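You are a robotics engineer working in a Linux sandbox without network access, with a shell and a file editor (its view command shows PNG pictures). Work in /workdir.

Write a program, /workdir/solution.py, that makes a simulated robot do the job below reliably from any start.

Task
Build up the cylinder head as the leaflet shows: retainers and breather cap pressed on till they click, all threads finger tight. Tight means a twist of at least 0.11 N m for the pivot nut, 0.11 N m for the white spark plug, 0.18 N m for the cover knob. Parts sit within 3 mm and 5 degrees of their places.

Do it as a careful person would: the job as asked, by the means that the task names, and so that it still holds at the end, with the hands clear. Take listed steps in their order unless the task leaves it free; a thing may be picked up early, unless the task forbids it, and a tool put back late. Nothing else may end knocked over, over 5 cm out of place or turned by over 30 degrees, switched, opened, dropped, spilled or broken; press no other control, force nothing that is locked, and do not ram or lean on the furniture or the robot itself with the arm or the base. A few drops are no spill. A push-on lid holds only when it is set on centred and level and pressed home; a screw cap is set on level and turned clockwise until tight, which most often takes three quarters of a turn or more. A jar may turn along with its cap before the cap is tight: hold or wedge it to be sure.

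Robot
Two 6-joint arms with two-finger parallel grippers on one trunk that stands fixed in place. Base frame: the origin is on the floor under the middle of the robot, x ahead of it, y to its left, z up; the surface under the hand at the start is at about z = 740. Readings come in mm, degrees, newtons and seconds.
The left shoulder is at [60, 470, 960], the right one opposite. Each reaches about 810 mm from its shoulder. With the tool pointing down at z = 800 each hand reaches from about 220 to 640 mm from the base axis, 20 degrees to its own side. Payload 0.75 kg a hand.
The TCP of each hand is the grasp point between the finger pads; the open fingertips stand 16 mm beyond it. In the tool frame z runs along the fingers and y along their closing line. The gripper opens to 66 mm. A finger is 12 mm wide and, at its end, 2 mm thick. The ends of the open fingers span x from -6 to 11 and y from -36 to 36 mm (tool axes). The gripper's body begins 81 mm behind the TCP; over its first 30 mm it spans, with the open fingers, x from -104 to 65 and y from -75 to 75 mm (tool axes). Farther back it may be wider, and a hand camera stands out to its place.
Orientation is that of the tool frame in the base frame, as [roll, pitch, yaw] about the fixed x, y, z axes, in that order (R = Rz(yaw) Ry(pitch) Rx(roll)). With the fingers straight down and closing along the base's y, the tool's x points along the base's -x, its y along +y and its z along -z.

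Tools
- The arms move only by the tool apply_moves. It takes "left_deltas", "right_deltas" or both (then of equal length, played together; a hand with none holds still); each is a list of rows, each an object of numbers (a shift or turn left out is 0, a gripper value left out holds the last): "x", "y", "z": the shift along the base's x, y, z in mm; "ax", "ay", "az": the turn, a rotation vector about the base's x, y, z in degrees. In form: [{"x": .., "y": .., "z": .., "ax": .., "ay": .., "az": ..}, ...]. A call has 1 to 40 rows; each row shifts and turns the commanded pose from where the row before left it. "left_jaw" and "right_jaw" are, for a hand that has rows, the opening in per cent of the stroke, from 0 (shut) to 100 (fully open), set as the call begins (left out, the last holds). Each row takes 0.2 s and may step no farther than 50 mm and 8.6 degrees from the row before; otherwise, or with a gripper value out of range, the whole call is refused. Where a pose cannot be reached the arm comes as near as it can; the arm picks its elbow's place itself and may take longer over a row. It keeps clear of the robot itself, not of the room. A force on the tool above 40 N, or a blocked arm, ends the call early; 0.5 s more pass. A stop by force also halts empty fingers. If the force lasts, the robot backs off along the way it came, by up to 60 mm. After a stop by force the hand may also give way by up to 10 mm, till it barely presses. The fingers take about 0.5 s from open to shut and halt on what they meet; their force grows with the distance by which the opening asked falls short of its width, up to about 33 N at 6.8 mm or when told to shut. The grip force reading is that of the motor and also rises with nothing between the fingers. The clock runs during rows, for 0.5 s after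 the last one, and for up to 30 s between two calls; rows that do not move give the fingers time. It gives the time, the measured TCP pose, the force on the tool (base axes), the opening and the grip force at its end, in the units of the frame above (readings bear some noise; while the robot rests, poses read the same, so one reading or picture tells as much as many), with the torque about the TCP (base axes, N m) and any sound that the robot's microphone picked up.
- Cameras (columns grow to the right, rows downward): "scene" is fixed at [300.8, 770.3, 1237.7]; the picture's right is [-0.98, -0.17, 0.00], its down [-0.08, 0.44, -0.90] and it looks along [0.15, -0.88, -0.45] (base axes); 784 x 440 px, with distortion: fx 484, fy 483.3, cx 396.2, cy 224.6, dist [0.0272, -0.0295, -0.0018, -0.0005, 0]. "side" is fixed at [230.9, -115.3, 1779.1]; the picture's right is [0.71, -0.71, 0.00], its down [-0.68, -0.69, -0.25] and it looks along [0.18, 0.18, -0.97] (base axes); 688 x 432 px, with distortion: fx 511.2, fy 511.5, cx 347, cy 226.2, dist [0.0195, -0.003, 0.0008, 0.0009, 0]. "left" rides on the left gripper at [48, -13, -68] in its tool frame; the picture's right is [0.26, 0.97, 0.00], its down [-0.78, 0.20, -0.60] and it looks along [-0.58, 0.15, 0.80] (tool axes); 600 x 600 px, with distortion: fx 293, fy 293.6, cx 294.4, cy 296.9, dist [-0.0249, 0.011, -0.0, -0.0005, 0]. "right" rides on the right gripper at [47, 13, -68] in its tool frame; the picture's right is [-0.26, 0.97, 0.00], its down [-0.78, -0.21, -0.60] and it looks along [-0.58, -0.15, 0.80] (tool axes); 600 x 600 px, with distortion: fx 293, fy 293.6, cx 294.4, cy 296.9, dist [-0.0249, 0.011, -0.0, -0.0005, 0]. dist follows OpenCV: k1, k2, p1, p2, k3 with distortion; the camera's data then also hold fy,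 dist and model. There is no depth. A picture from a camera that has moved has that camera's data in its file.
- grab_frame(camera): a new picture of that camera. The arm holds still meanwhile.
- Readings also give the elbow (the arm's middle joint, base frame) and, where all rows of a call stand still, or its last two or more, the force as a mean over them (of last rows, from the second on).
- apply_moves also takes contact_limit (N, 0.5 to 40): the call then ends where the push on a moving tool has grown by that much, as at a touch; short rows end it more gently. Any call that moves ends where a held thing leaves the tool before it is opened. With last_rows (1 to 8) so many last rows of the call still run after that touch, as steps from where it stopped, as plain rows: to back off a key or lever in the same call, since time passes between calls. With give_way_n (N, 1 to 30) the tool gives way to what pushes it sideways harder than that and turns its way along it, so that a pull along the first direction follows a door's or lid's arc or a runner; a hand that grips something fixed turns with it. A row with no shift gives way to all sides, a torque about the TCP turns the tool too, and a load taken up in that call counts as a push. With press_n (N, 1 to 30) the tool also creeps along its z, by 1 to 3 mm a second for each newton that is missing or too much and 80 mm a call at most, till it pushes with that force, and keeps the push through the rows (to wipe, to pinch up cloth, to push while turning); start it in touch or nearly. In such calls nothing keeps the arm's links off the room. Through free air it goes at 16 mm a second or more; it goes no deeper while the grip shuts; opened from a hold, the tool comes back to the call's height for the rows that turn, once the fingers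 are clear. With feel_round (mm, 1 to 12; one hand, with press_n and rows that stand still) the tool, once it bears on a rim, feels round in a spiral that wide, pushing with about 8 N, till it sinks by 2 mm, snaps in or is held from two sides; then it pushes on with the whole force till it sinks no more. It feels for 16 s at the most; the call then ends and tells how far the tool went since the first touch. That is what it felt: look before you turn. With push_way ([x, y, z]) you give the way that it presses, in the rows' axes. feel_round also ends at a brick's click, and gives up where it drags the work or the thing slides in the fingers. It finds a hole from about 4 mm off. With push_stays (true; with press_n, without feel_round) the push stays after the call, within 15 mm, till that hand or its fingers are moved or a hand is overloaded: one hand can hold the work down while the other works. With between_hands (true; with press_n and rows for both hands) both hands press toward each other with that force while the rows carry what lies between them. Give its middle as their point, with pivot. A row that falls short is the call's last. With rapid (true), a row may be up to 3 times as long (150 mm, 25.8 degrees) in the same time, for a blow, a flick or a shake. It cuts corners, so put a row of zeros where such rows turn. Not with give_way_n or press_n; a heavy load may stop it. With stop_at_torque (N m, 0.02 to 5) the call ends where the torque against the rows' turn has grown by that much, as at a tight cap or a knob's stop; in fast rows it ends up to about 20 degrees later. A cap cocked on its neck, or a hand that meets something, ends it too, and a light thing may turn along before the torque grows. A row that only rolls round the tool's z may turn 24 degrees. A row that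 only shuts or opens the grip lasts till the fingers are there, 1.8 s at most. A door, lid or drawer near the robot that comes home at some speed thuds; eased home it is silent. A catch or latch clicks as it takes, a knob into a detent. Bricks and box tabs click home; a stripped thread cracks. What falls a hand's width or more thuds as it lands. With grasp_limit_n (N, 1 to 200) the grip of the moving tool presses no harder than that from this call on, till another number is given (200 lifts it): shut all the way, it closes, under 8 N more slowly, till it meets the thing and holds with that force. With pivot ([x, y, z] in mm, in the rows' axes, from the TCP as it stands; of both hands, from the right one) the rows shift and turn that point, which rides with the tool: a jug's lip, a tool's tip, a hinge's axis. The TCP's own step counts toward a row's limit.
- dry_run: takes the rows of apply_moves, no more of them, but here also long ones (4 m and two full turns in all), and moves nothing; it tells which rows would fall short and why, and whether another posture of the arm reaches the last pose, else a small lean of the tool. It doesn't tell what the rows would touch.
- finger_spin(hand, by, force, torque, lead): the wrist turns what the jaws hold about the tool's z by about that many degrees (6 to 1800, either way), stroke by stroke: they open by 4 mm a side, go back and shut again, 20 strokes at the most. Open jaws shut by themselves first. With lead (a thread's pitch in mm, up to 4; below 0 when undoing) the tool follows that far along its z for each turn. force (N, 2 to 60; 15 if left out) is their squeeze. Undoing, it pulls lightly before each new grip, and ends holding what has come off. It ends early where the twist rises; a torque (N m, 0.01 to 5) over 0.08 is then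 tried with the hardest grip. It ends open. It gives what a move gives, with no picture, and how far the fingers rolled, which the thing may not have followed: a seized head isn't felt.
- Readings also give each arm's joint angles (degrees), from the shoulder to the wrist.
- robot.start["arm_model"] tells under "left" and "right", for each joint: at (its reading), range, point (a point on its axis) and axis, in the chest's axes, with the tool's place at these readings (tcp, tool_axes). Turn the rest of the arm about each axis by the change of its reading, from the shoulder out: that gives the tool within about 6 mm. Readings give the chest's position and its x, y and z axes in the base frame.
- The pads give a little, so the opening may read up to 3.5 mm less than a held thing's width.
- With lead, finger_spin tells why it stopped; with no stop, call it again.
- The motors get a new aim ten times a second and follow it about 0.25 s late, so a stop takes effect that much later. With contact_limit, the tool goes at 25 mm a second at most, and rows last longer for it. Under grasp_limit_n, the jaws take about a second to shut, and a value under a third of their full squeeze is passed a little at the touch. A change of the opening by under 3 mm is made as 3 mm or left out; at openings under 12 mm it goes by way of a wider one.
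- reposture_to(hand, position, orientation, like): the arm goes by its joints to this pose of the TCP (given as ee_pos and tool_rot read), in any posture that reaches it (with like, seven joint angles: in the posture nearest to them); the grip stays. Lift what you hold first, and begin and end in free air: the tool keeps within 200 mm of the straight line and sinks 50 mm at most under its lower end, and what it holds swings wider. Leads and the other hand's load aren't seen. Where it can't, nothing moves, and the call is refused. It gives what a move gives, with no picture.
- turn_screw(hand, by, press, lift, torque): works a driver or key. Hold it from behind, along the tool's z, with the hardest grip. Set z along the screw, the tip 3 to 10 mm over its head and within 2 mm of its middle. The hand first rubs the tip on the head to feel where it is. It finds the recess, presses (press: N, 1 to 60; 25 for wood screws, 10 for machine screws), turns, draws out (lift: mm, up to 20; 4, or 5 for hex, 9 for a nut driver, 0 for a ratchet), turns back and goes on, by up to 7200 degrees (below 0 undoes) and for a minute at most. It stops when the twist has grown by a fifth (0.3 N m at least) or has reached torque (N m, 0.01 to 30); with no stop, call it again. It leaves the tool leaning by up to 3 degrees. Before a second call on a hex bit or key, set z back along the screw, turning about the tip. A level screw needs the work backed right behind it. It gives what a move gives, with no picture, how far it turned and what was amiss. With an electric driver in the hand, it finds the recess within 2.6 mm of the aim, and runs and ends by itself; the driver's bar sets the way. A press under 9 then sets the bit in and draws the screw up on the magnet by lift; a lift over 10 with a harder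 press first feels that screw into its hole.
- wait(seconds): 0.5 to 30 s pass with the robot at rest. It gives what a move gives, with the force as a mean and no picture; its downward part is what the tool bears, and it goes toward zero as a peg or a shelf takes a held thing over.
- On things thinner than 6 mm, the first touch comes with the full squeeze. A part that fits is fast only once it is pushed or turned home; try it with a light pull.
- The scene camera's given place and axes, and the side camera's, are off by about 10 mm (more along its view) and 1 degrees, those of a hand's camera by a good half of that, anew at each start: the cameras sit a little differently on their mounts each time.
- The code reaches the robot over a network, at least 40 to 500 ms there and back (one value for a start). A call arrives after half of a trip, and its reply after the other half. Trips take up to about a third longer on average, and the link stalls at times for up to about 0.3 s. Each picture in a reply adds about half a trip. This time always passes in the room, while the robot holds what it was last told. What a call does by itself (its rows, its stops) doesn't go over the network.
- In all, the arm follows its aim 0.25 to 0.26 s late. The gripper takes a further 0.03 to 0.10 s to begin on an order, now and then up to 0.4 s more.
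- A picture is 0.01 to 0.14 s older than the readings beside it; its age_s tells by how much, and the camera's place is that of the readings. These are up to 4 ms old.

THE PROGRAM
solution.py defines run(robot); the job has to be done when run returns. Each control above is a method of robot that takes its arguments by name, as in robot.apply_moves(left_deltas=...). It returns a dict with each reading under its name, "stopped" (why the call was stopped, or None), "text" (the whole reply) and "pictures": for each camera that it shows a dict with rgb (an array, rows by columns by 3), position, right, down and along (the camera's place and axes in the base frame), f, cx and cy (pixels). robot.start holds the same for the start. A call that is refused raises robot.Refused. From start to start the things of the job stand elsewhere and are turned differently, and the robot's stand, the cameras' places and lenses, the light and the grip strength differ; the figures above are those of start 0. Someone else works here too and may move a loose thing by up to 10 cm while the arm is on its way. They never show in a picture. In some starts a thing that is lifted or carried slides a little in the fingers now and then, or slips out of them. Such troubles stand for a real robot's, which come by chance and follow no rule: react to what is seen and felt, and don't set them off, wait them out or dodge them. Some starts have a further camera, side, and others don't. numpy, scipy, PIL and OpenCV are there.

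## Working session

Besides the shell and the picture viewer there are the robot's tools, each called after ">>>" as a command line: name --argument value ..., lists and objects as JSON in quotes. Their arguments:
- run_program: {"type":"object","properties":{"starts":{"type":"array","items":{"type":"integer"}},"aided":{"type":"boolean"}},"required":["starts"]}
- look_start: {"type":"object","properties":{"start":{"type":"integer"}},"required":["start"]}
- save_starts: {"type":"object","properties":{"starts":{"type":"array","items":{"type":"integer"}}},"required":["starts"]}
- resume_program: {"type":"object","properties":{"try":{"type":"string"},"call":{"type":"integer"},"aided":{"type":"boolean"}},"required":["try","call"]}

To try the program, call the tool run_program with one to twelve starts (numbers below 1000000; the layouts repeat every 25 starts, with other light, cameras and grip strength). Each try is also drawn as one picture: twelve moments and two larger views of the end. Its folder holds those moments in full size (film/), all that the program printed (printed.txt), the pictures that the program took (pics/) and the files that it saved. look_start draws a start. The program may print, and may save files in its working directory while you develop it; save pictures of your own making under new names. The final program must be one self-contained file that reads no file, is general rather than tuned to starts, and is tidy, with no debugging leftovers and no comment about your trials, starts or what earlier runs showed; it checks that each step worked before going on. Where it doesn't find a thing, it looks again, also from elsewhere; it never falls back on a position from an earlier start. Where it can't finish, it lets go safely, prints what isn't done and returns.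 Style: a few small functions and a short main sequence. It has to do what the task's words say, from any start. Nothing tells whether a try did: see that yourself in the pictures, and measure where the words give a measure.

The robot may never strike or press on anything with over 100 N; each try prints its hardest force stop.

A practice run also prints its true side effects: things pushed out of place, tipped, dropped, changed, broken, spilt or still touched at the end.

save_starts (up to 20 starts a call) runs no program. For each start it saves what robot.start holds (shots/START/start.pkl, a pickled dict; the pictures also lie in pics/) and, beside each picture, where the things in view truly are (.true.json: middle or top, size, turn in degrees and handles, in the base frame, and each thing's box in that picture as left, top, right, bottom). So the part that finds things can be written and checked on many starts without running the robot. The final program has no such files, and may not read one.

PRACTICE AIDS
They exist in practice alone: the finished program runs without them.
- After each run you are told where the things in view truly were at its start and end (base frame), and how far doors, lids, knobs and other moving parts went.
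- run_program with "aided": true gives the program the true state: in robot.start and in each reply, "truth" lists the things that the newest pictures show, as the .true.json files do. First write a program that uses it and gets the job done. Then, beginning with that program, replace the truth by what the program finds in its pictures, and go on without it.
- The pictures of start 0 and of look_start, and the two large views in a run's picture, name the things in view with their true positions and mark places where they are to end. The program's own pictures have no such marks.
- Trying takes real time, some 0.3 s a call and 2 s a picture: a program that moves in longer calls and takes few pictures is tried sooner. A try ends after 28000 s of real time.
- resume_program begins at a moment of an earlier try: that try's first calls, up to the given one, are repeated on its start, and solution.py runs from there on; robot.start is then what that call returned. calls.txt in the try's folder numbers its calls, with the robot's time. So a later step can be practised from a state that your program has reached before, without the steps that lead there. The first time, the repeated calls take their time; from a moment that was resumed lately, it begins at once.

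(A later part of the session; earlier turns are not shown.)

```bash
cd /workdir && cat src/geom.py src/sight.py src/world.py src/kin.py
```

```text
import copy
import itertools
from collections import Counter, namedtuple
from contextlib import suppress
from dataclasses import dataclass
from functools import cache, cached_property

import cv2
import numpy as np
from numpy.linalg import inv, norm
from scipy.optimize import LinearConstraint, milp
from scipy.spatial import ConvexHull
from scipy.spatial.transform import Rotation

# ---------------------------------------------------------------- geometry

X, Y, Z = np.eye(3)


def unit(v):
    return np.asarray(v, float) / (norm(v, axis=-1, keepdims=True) + 1e-12)


def turn(degrees):
    """Rotation matrix of a rotation vector."""
    return cv2.Rodrigues(np.radians(np.asarray(degrees, float)))[0]


def turn_vector(rotation):
    return np.degrees(cv2.Rodrigues(np.ascontiguousarray(rotation[:3, :3]))[0].ravel())


def angle(a, b):
    return np.degrees(np.arccos(np.clip(unit(a) @ unit(b), -1, 1)))


def bearing(v):
    return np.degrees(np.arctan2(v[1], v[0]))


def pose(place=(0, 0, 0), rotation=np.eye(3)):
    frame = np.eye(4)
    frame[:3, :3], frame[:3, 3] = rotation, place
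    return frame


def nudge(x):
    return pose(x[:3], turn(x[3:6]))


def apply(frame, points):
    return np.asarray(points, float) @ frame[:3, :3].T + frame[:3, 3]


def apply_each(frames, points):
    return points @ frames[:, :3, :3].transpose(0, 2, 1) + frames[:, None, :3, 3]


def lifted(frame, height, way=Z):
    return pose(height * way) @ frame


def about(point, degrees):
    """The motion that turns round a point."""
    return pose(point, turn(degrees)) @ pose(-np.asarray(point, float))


def ring(radius, z, centre=(0, 0), sides=24):
    t = np.arange(sides) * 2 * np.pi / sides
    return np.c_[centre[0] + radius * np.cos(t), centre[1] + radius * np.sin(t), np.full(sides, z)]


def plate(size, radius, z, centre=(0, 0)):
    """Corners of a rectangle with rounded corners."""
    steps = np.linspace(0, 90, 5 if radius else 1)
    t = np.radians(np.concatenate([steps + 90 * k for k in range(4)]))
    corners = np.repeat([(1, 1), (-1, 1), (-1, -1), (1, -1)], len(steps), 0)
    xy = centre + corners * (np.array(size) / 2 - radius) + radius * np.c_[np.cos(t), np.sin(t)]
    return np.c_[xy, np.full(len(t), z)]


def prism(outline, top):
    return np.vstack([outline, outline * (1, 1, 0) + top * Z])


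def post(radius, bottom, top, centre=(0, 0), sides=24):
    return prism(ring(radius, bottom, centre, sides), top)


def faces(corners):
    """Bounding planes of the convex hull."""
    return np.unique(ConvexHull(corners).equations.round(5), axis=0)


def depth_outside(solids, points):
    """How far each point is, at the least, from the nearest solid; negative inside."""
    return np.min([(points @ s[:, :3].T + s[:, 3]).max(-1) for s in solids], 0)


def entry(solid, eye, rays):
    """After how many of its lengths each ray enters the solid."""
    rate = rays @ solid[:, :3].T
    t = -(solid[:, :3] @ eye + solid[:, 3]) / np.where(rate == 0, 1e-9, rate)
    enter, leave = np.where(rate < 0, t, 0).max(1), np.where(rate >= 0, t, np.inf).min(1)
    return np.where(enter < leave, enter, np.inf)


def behind(solid, eye, points):
    """Which points the solid hides from the eye."""
    return entry(solid, eye, points - eye) < 1.0002


def moved(solids, frame):
    back = inv(frame)
    return [solid @ back for solid in solids]


def scatter(triangles, area):
    """About one point for each `area` of the triangles, with the number of its triangle."""
    total = np.cumsum(norm(np.cross(*(triangles[:, 1:] - triangles[:, :1]).transpose(1, 0, 2)), axis=1) / 2)
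    for n, i in enumerate(np.searchsorted(total, np.arange(area / 2, total[-1], area))):
        a, b = sorted((n * 0.7549 % 1, n * 0.5698 % 1))
        yield i, (a, b - a, 1 - b) @ triangles[i]


class Shape:
    """Convex solids with rims and printed lines on them, sampled along their edges."""

    SMOOTH, SHARP, PRINTED = range(3)

    def __init__(self, solids, rims=(), prints=(), lines=(), step=2.0):
        self.bodies, self.solids = solids, [faces(corners) for corners in solids]
        self.corners = np.vstack([*solids, *lines])
        self.step, rows, skin = step, [], []
        for owner, corners in enumerate(solids):
            hull = ConvexHull(corners)
            skin += [np.r_[p, hull.equations[i, :3], owner] for i, p in scatter(corners[hull.simplices], 2 * step ** 2)]
            for i, k in itertools.product(range(len(hull.simplices)), range(3)):
                j = hull.neighbors[i, k]
                n1, n2 = hull.equations[[i, j], :3]
                if i < j and n1 @ n2 < 0.9999:
                    ends = corners[np.delete(hull.simplices[i], k)]
                    rows += self._sample(*ends, n1, n2, n1 @ n2 < 0.8, owner)
        for kind, loops in ((self.SHARP, rims), (self.PRINTED, prints)):
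            for loop in loops:
                up = unit(np.cross(loop[1] - loop[0], loop[2] - loop[1]))
                for a, b in zip(loop, np.roll(loop, -1, 0)):
                    rows += self._sample(a + 0.1 * up, b + 0.1 * up, up, up, kind, -1)
        for a, b in lines:
            rows += self._sample(a, b, Z, -Z, self.SHARP, -1)
        self.rows, self.skin = (self._bare(np.array(found)) for found in (rows, skin))

    def _sample(self, a, b, n1, n2, kind, owner):
        count = max(1, round(norm(b - a) / self.step))
        return [np.r_[a + (b - a) * (k + 0.5) / count, unit(b - a), n1, n2, kind, norm(b - a) / count, owner] for k in range(count)]

    def _bare(self, rows):
        """Leave out what lies within or against another of the solids."""
        for owner, solid in enumerate(self.solids):
            rows = rows[(rows[:, -1] == owner) | (depth_outside([solid], rows[:, :3]) > 0.01)] if len(rows) else rows
        return rows

    def _unhidden(self, rows, eye):
        for owner, solid in enumerate(self.solids):
            rows = rows[(rows[:, -1] == owner) | ~behind(solid, eye, rows[:, :3])]
        return rows

    def edges(self, eye):
        """Points, directions and kinds of the edges that show from the eye."""
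        rows = self.rows
        f1, f2 = (((eye - rows[:, :3]) * rows[:, k:k + 3]).sum(1) > 0 for k in (6, 9))
        rows = self._unhidden(rows[(f1 != f2) | (f1 & (rows[:, 12] != self.SMOOTH))], eye)
        return rows[:, :3], rows[:, 3:6], rows[:, 12] == self.PRINTED

    def surface(self, eye):
        """Points of the surface that shows from the eye, the area that each shows, and its solid."""
        rows = self._unhidden(self.skin[((eye - self.skin[:, :3]) * self.skin[:, 3:6]).sum(1) > 0], eye)
        return rows[:, :3], 2 * self.step ** 2 * (unit(eye - rows[:, :3]) * rows[:, 3:6]).sum(1), rows[:, 6].astype(int)


HOOK = [lambda *a: None]  # dev
note = lambda *a: HOOK[0](*a)  # dev
from geom import *

# ---------------------------------------------------------------- pictures

BINS = 8


class Picture:
    """A camera frame. `blind` holds the solids that block its view, in its own frame, and `fingers` those of its hand."""

    def __init__(self, data):
        self.rgb = np.ascontiguousarray(data["rgb"])
        self.focal = np.array([data["f"], data.get("fy", data["f"])])
        self.centre = np.array([data["cx"], data["cy"]])
        self.dist = np.array(data.get("dist", np.zeros(5)), float)
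        u, _, v = np.linalg.svd(np.c_[data["right"], data["down"], data["along"]])
        self.pose = pose(data["position"], u @ v)
        self.blind, self.fingers = [], []

    def pixels(self, points):
        """Pixels of points given in the camera's frame."""
        xy = np.clip(points[..., :2] / np.maximum(points[..., 2:], 1), -1.8, 1.8)
        x, y = xy[..., :1], xy[..., 1:]
        k1, k2, p1, p2, k3 = self.dist
        r = x * x + y * y
        skew = np.concatenate([2 * p1 * x * y + p2 * (r + 2 * x * x), p1 * (r + 2 * y * y) + 2 * p2 * x * y], -1)
        return (xy * (1 + r * (k1 + r * (k2 + r * k3))) + skew) * self.focal + self.centre

    def shows(self, points):
        uv = self.pixels(points)
        seen = (points[:, 2] > 15) & (uv > 4).all(1) & (uv < np.array(self.rgb.shape[1::-1]) - 5).all(1)
        for solid in self.blind:
            seen[seen] = ~behind(solid, np.zeros(3), points[seen])
        return seen

    def outline(self, shape, frame):
        """The visible edges of a shape that stands at `frame` before the camera."""
        points, ways, printed = shape.edges(inv(frame)[:3, 3])
        seen = self.shows(apply(frame, points))
        points, ways = points[seen], ways[seen]
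        uv = self.pixels(apply(frame, points))
        along = unit(self.pixels(apply(frame, points + 0.1 * ways)) - uv)
        return points, uv, along, printed[seen]

    def repainted(self, rgb):
        other = copy.copy(self)
        other.__dict__ = {name: value for name, value in vars(self).items() if name not in ("tone", "chamfer")}
        other.rgb = rgb
        return other

    @cached_property
    def tone(self):
        return 16 * np.sqrt(cv2.GaussianBlur(self.rgb.astype(np.float32), (0, 0), 0.8) + 4)

    @cached_property
    def chamfer(self):
        """For each direction, the distance from every pixel to the nearest edge that runs that way."""
        smooth = cv2.GaussianBlur(self.tone, (0, 0), 0.7)
        dx, dy = (cv2.Sobel(smooth, cv2.CV_16S, *d) for d in ((1, 0), (0, 1)))
        size = np.hypot(dx, dy)
        low = max(14.0, 3 * float(np.median(size.max(2))))
        edge = cv2.Canny(dx, dy, low, 1.5 * low, L2gradient=True) > 0
        slope = np.take_along_axis(np.arctan2(dx, -dy), size.argmax(2)[..., None], 2)[..., 0] * BINS / np.pi
        off = [np.abs((slope - k + BINS / 2) % BINS - BINS / 2) for k in range(BINS)]
        return np.array([cv2.distanceTransform(np.uint8(~edge | (o > 0.9)), cv2.DIST_L2, 3).clip(0, 999) for o in off], np.float16)

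    def misfit(self, uv, along):
        """Distance from each pixel to an edge of the given direction."""
        way = np.rint(np.arctan2(along[:, 1], along[:, 0]) * BINS / np.pi).astype(int) % BINS
        u, v = (np.clip(np.rint(uv[..., k]).astype(int), 0, self.rgb.shape[1 - k] - 1) for k in (0, 1))
        return np.float32(self.chamfer[way, v, u])

    def crossings(self, uv, along, printed, window):
        """Offsets and strengths of the four clearest edges on a line across each point."""
        s = np.arange(-window - 3, window + 3.1, 0.5)
        line = uv[:, None] + s[:, None] * (along @ [[0, -1], [1, 0]])[:, None]
        tone = sum(sample(self.tone, line + k * along[:, None]) for k in (-1, 0, 1)) / 3
        step = norm(tone[:, 8:-4] - tone[:, 4:-8], axis=2) / 3.4
        white = cv2.GaussianBlur(tone[..., 0] + tone[..., 2], (7, 1), 1.2)
        left, mid, right = white[:, :-12], white[:, 6:-6], white[:, 12:]
        ridge = np.where(mid - np.maximum(left, right) > 4, (2 * mid - left - right) / 8, 0)
        r = np.where(printed[:, None], ridge, step)
        peaks = np.where((r[:, 1:-1] > r[:, :-2]) & (r[:, 1:-1] >= r[:, 2:]) & (r[:, 1:-1] > 2), r[:, 1:-1], 0)
        i = np.argsort(-peaks, 1)[:, :4]
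        a, b, c = (np.take_along_axis(r, i + k, 1) for k in range(3))
        shift = np.clip((a - c) / (2 * np.minimum(a - 2 * b + c, -1e-6)), -0.5, 0.5)
        return s[i + 7] + shift / 2, np.minimum(np.take_along_axis(peaks, i, 1) / 12, 1)


def sample(image, uv):
    return cv2.remap(image, np.float32(uv), None, cv2.INTER_LINEAR, borderMode=cv2.BORDER_REPLICATE)


def linearise(views, place, x):
    """For each view the visible edge points, and how they move in the picture with x."""
    frames = [place(x + 1e-3 * e) for e in np.eye(len(x))]
    for k, ((picture, shape), frame) in enumerate(zip(views, place(x))):
        points, uv, along, printed = picture.outline(shape, frame)
        if len(points):
            rate = np.stack([picture.pixels(apply(f[k], points)) - uv for f in frames], -1) / 1e-3
            yield picture, uv, along, printed, rate


def search(views, place, x, scales, seed=0):
    """Annealed random search for the x that lays the shapes' edges on the pictures' edges."""
    rng, cloud = np.random.default_rng(seed), None
    found = list(linearise(views, place, x))
    for scale in scales:
        if cloud is None:
            cloud = rng.normal(size=(6000, len(x)))
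        else:
            cloud = cloud[rng.integers(len(cloud), size=(3, 2000))]
            cloud = cloud[0] + (cloud[1] - cloud[2]) * rng.uniform(0, 0.7, (2000, 1)) ** 2
        cost = (cloud ** 2).sum(1) / 400
        for picture, uv, along, _, rate in found:
            few = slice(None, None, 1 + len(uv) // 250)
            guess = uv[few] + np.einsum("pij,nj->npi", rate[few], cloud - x)
            cost += np.minimum(picture.misfit(guess, along[few]) / scale, 1).mean(1) / len(found)
        cloud = cloud[np.argsort(cost)[:120]]
    return cloud[0]


def fit(views, place, x, windows):
    """Fit x, which is standard normal beforehand, so that each (picture, shape) agrees at place(x).

    Returns x, its information matrix and the share of the edges that were found.
    """
    information, share = np.eye(len(x)), 0
    for window in windows:
        sigma, rows = max(0.7, 0.3 * window), []
        for picture, uv, along, printed, rate in linearise(views, place, x):
            across = np.einsum("pi,pij->pj", along @ [[0, -1], [1, 0]], rate)
            rows.append((across, *picture.crossings(uv, along, printed, window)))
        if not rows:
            break
        rate, offset, strength = (np.vstack(column) for column in zip(*rows))
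        step = np.zeros(len(x))
        for _ in range(8):
            error = offset - (rate @ step)[:, None]
            weight = strength * np.exp(-0.5 * (error / sigma) ** 2)
            weight /= weight.sum(1, keepdims=True) + 0.1
            gain = rate.T / (2 * sigma) ** 2
            information = gain * weight.sum(1) @ rate + np.eye(len(x))
            step += np.linalg.solve(information, gain @ (weight * error).sum(1) - x - step)
        x, share = x + step, (weight.sum(1) > 0.4).mean()
    return x, information, share
from sight import *

# ---------------------------------------------------------------- the work
# Work frame: the origin is on the board under the middle of the head, x points to the leaflet.

BOARD_SIZE, BOARD_MIDDLE, BOARD_THICK = (309, 721), (-30.1, 0), 10
TABLE_HEIGHT = 740
SIDES = (20, -20)


BLOCKS = [(BOARD_SIZE, BOARD_MIDDLE, 0, 0), ((32.6, 82.6), (80.3, 175.5), 4, 29.5),
          ((39.7, 90.9), (82.5, -176.3), 4, 21), ((34.4, 34.4), (18.2, -165.6), 4, 11.3),
          ((159.5, 163.5), (0, 0), 5, 11), ((8, 120), (-52.5, -165), 0, 8), ((8, 120), (-97.5, -165), 0, 8)]
ENGINE = prism(plate((141.6, 100.4), 18.5, 11), 90)
TUB = prism(plate((320, 250), 0, -BOARD_THICK, (250, -560)), 85)
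TABLE = prism(plate((3000, 3000), 0, -500), -BOARD_THICK)

BLUE, YELLOW, CORK, RED, BLACK, WHITE, STEEL = range(7)


def fixtures(more_solids=(), more_rims=()):
    """The board with its print, the holders and the bare head."""
    solids = [prism(plate(size, radius, 0 if top else -BOARD_THICK, middle), top) for size, middle, radius, top in BLOCKS]
    solids += [ENGINE, prism(plate((98, 94), 18.5, 90, (18, 0)), 98), post(7.4, 98, 118, (18, 0))]
    for y in SIDES:
        solids += [post(5.5, 98, 128, (18, y)), post(3.8, 128, 147, (18, y)), post(2.6, 104, 127, (-4, y))]
    rims = [ring(11.6, 98, (-54.2, 0)), ring(7.9, 98, (-54.2, 0)), plate((77.2, 71.5), 7.4, 104, (18, 0)),
            ring(7.2, 21, (82.5, -150.6)), ring(3.1, 21, (82.5, -205.8)), ring(4.7, 11.3, (18.2, -165.6))]
    prints = [ring(13.9, 0, (x, y)) for x in (-125, -65) for y in (150, 200)]
    prints += [ring(11.8, 0, (x, 270.1)) for x in (-124.7, -65)]
    prints += [plate((66.8, 25.3), 5, 0, (3.5, y)) for y in (150, 200)]
    prints += [plate((167.2, 172.2), 5, 0), plate((107.2, 104.2), 5, 0, (-15.2, -285.7))]
    return Shape([*solids, *more_solids], [*rims, *more_rims], prints, step=4)


def floor_height(xy):
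    """The height of what a thing would rest on there."""
    height = np.full(xy.shape[:-1], -float(BOARD_THICK))
    for size, middle, _, top in BLOCKS:
        height[(np.abs(xy[..., 0] - middle[0]) < size[0] / 2) & (np.abs(xy[..., 1] - middle[1]) < size[1] / 2)] = top
    return height


class Relief:
    """A height map of convex bodies on the table, also widened by several margins."""

    CELL, SIZE, MARGINS = 1.5, np.array([640, 1000]), np.float32([-1.5, 0, 1.5, 3, 4.5, 7.5, 12, 24])

    def __init__(self, bodies):
        top, sky = np.full(self.SIZE, -BOARD_THICK, np.float32), 1e6 * Z
        for corners in bodies:
            window = tuple(slice(low, high + 1) for low, high in zip(self.cells(corners.min(0)), self.cells(corners.max(0))))
            xy = (np.mgrid[window].reshape(2, -1).T - self.SIZE / 2) * self.CELL
            height = sky[2] * (1 - entry(faces(corners), sky, np.c_[xy, np.zeros(len(xy))] - sky))
            top[window] = np.maximum(top[window], height.reshape(top[window].shape))
        layers = [cv2.erode(top, None), top]
        for k in range(round(self.MARGINS[-1] / self.CELL)):
            layers.append(cv2.dilate(layers[-1], cv2.getStructuringElement((cv2.MORPH_RECT, cv2.MORPH_CROSS)[k % 2], (3, 3))))
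        self.tops = np.array([layers[round(margin / self.CELL) + 1].ravel() for margin in self.MARGINS])

    def cells(self, points):
        return np.rint(points[..., :2] / self.CELL + self.SIZE / 2).astype(int).clip(0, self.SIZE - 1)

    def room(self, points):
        """How far, at the least, each set of points keeps from the bodies; negative where it cuts in."""
        cells = self.cells(points) @ (self.SIZE[1], 1)
        return np.max([np.minimum((points[..., 2] - top[cells]).min(-1), margin) for top, margin in zip(self.tops, self.MARGINS)], 0)


def find_board(pictures):
    """The rough pose of the work frame in the base frame, from the board's green."""
    grid = np.dstack([*np.mgrid[0:1000:8, -1000:1000:8], np.full((125, 250), TABLE_HEIGHT + BOARD_THICK)])
    green, seen = np.zeros((2, *grid.shape[:2]), np.float32)
    for picture in pictures:
        points = apply(inv(picture.pose), grid)
        r, g, b = sample(cv2.blur(np.float32(picture.rgb), (3, 3)), picture.pixels(points)).transpose(2, 0, 1) + 4
        shown = picture.shows(points.reshape(-1, 3)).reshape(seen.shape)
        green += shown * (g > 1.27 * r) * (g > b) * (b > 0.7 * g)
        seen += shown * (g > 0.4 * np.percentile(picture.rgb, 90))
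    vote, fits = green / np.maximum(np.maximum(seen, green), 1), []
    for yaw in np.arange(-30, 30.1, 1.5):
        cells = np.dstack(np.mgrid[-440:441:8, -440:441:8]) @ turn(yaw * Z)[:2, :2]
        inside = (np.abs(cells - BOARD_MIDDLE) < np.divide(BOARD_SIZE, 2)).all(2) & (np.abs(cells) > 80).any(2)
        score = cv2.filter2D(vote, -1, np.float32(inside), borderType=cv2.BORDER_CONSTANT)
        score = cv2.GaussianBlur(score, (0, 0), 2)
        fits.append((score.max(), yaw, grid.reshape(-1, 3)[score.argmax()]))
    score, yaw, place = max(fits, key=lambda found: found[0] * (1 - (found[1] / 100) ** 2))
    return pose(place, turn(yaw * Z)) if score > 300 else None
from world import *

# ---------------------------------------------------------------- the arms' build

UPPER, FORE, HAND, BEND = 305.86, 300.0, 199.7, 11.236
LIMITS = np.array([(-170, 170), (-100, 66), (16, 170), (-165, 165), (10, 121), (-170, 170)])
DOWN = np.diag([-1.0, 1, -1])
STROKE = 66.0
FINGER_TIP = np.array([(-1.32, -0.1, 14.7), (8.43, 0.04, 15), (8.28, 1.9, 15), (-1.3, 1.9, 14.7)])
FINGER_ROOT = np.array([(-13.83, 3.4, -20), (15.03, 3.85, -20), (15.3, 17.28, -20), (-13.8, 17.3, -20)])


def forward(q):
    """The tool's pose, from the shoulder, at these joint angles."""
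    waist = turn(q[0] * Z)
    fore = waist @ turn((q[1] + q[2]) * Y)
    tool = fore @ turn(q[3] * Z) @ turn(q[4] * Y) @ turn(q[5] * Z)
    return pose(UPPER * waist @ turn((q[1] + BEND) * Y) @ Z + FORE * fore @ Z + HAND * tool @ Z, tool)


def inverse(tool):
    """Joint angles for poses from the shoulder; beyond reach the elbow is dead straight, which is past its limit."""
    x, y, z = np.moveaxis(tool[..., :3, 3] - HAND * tool[..., :3, 2], -1, 0)
    elbow = np.arccos(np.clip((x * x + y * y + z * z - UPPER ** 2 - FORE ** 2) / (2 * UPPER * FORE), -1, 1))
    waist, upper = np.arctan2(y, x), np.arctan2(np.hypot(x, y), z) - np.arctan2(FORE * np.sin(elbow), UPPER + FORE * np.cos(elbow))
    m = Rotation.from_euler("yz", np.stack([upper + elbow, waist], -1)).inv().as_matrix() @ tool[..., :3, :3]
    wrist = np.arctan2(m[..., 1, 2], m[..., 0, 2]), np.arccos(m[..., 2, 2].clip(-1, 1)), np.arctan2(m[..., 2, 1], -m[..., 2, 0])
    return np.degrees(np.stack([waist, upper, elbow, *wrist], -1)) + (0, -BEND, BEND, 0, 0, 0)


def allowed(q, margin=0):
    return ((LIMITS[:, 0] + margin < q) & (q < LIMITS[:, 1] - margin)).all(-1)


def fingers(gap, length=1.0, margin=0.0):
    """Corners of both fingers; `length` 1 reaches 35 mm back from the tips."""
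    corners = np.vstack([FINGER_TIP, FINGER_TIP + length * (FINGER_ROOT - FINGER_TIP)])
    corners = corners + margin * np.array([(-1, -1, 1), (1, -1, 1), (1, 1, 1), (-1, 1, 1)] * 2)
    return [(corners + gap / 2 * Y) * (1, s, 1) for s in (1, -1)]


def finger_outline(gap):
    pairs = ((0, 4), (0, 1), (2, 6))
    return Shape([], lines=[finger[[a, b]] for finger in fingers(gap, 0.9) for a, b in pairs], step=1.0)


class Calibration:
    """Kalman filter of what one arm's readings leave out.

    State: the work's place and turn (4), the camera's seat (6), steady (6) and passing (6) joint errors.
    """

    PRIOR = np.r_[25, 25, 3, 3, 5, 5, 8, 0.7, 0.7, 0.7, 1.5, 1, 1, 3, 2.5, 4, np.zeros(6)]
    PLAY = np.array([0.1, 0.12, 0.12, 0.25, 0.25, 0.3])

    def __init__(self, work, mount):
        self.work, self.mount, self.q = work, mount, None
        self.state, self.spread = np.zeros(22), np.diag(self.PRIOR ** 2)

    def base(self, state=None):
        """The shoulder's pose in the work frame."""
        s = self.state if state is None else state
        return inv(self.work @ pose(s[:3], turn(s[3] * Z)))

    def offset(self, state=None):
        s = self.state if state is None else state
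        return s[10:16] + s[16:]

    def tool(self, q, state=None):
        return self.base(state) @ forward(q + self.offset(state))

    def seat(self, state=None):
        return self.mount @ nudge((self.state if state is None else state)[4:10])

    def travel(self, q):
        """The passing errors fade as the joints move."""
        way = 1e3 if self.q is None else np.abs(q - self.q) + 0.1 * np.abs(q - self.q).max()
        keep = np.r_[np.ones(16), np.exp(-(way + 0.3) / 12) * np.ones(6)]
        self.q, self.state = q, self.state * keep
        self.spread = keep[:, None] * self.spread * keep + np.diag((1 - keep ** 2) * np.r_[np.zeros(16), self.PLAY] ** 2)

    def loosen(self, mm):
        """The board may have shifted by about that much."""
        self.spread = self.spread + np.diag(np.r_[mm, mm, 0, mm / 4, np.zeros(18)] ** 2)

    def learn(self, picture, shape, frame_of, least=0.65):
        """Correct the state from a shape that stands at frame_of(state) before the camera; gives the share of it that was found."""
        root = np.linalg.cholesky(self.spread + 1e-9 * np.eye(22))
        views, x = [(picture, shape)], np.zeros(22)

        def place(x):
            return [frame_of(self.state + root @ x)]

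        found = list(linearise(views, place, x))
        if not found or len(found[0][1]) < 40:
            return None
        doubt = np.median(norm(found[0][4], axis=(1, 2)))
        for attempt in range(4 if doubt > 4 else 1):
            if doubt > 4:
                x = search(views, place, x, np.geomspace(doubt, 3, int(doubt ** 0.4) + 7), attempt)
            x, information, share = fit(views, place, x, (7, 4, 2, 2))
            if share > least:
                break
        self.debug = doubt, x @ x, len(found[0][1])  # dev
        if share > least:
            self.state, self.spread = self.state + root @ x, root @ inv(information) @ root.T
        return share
```

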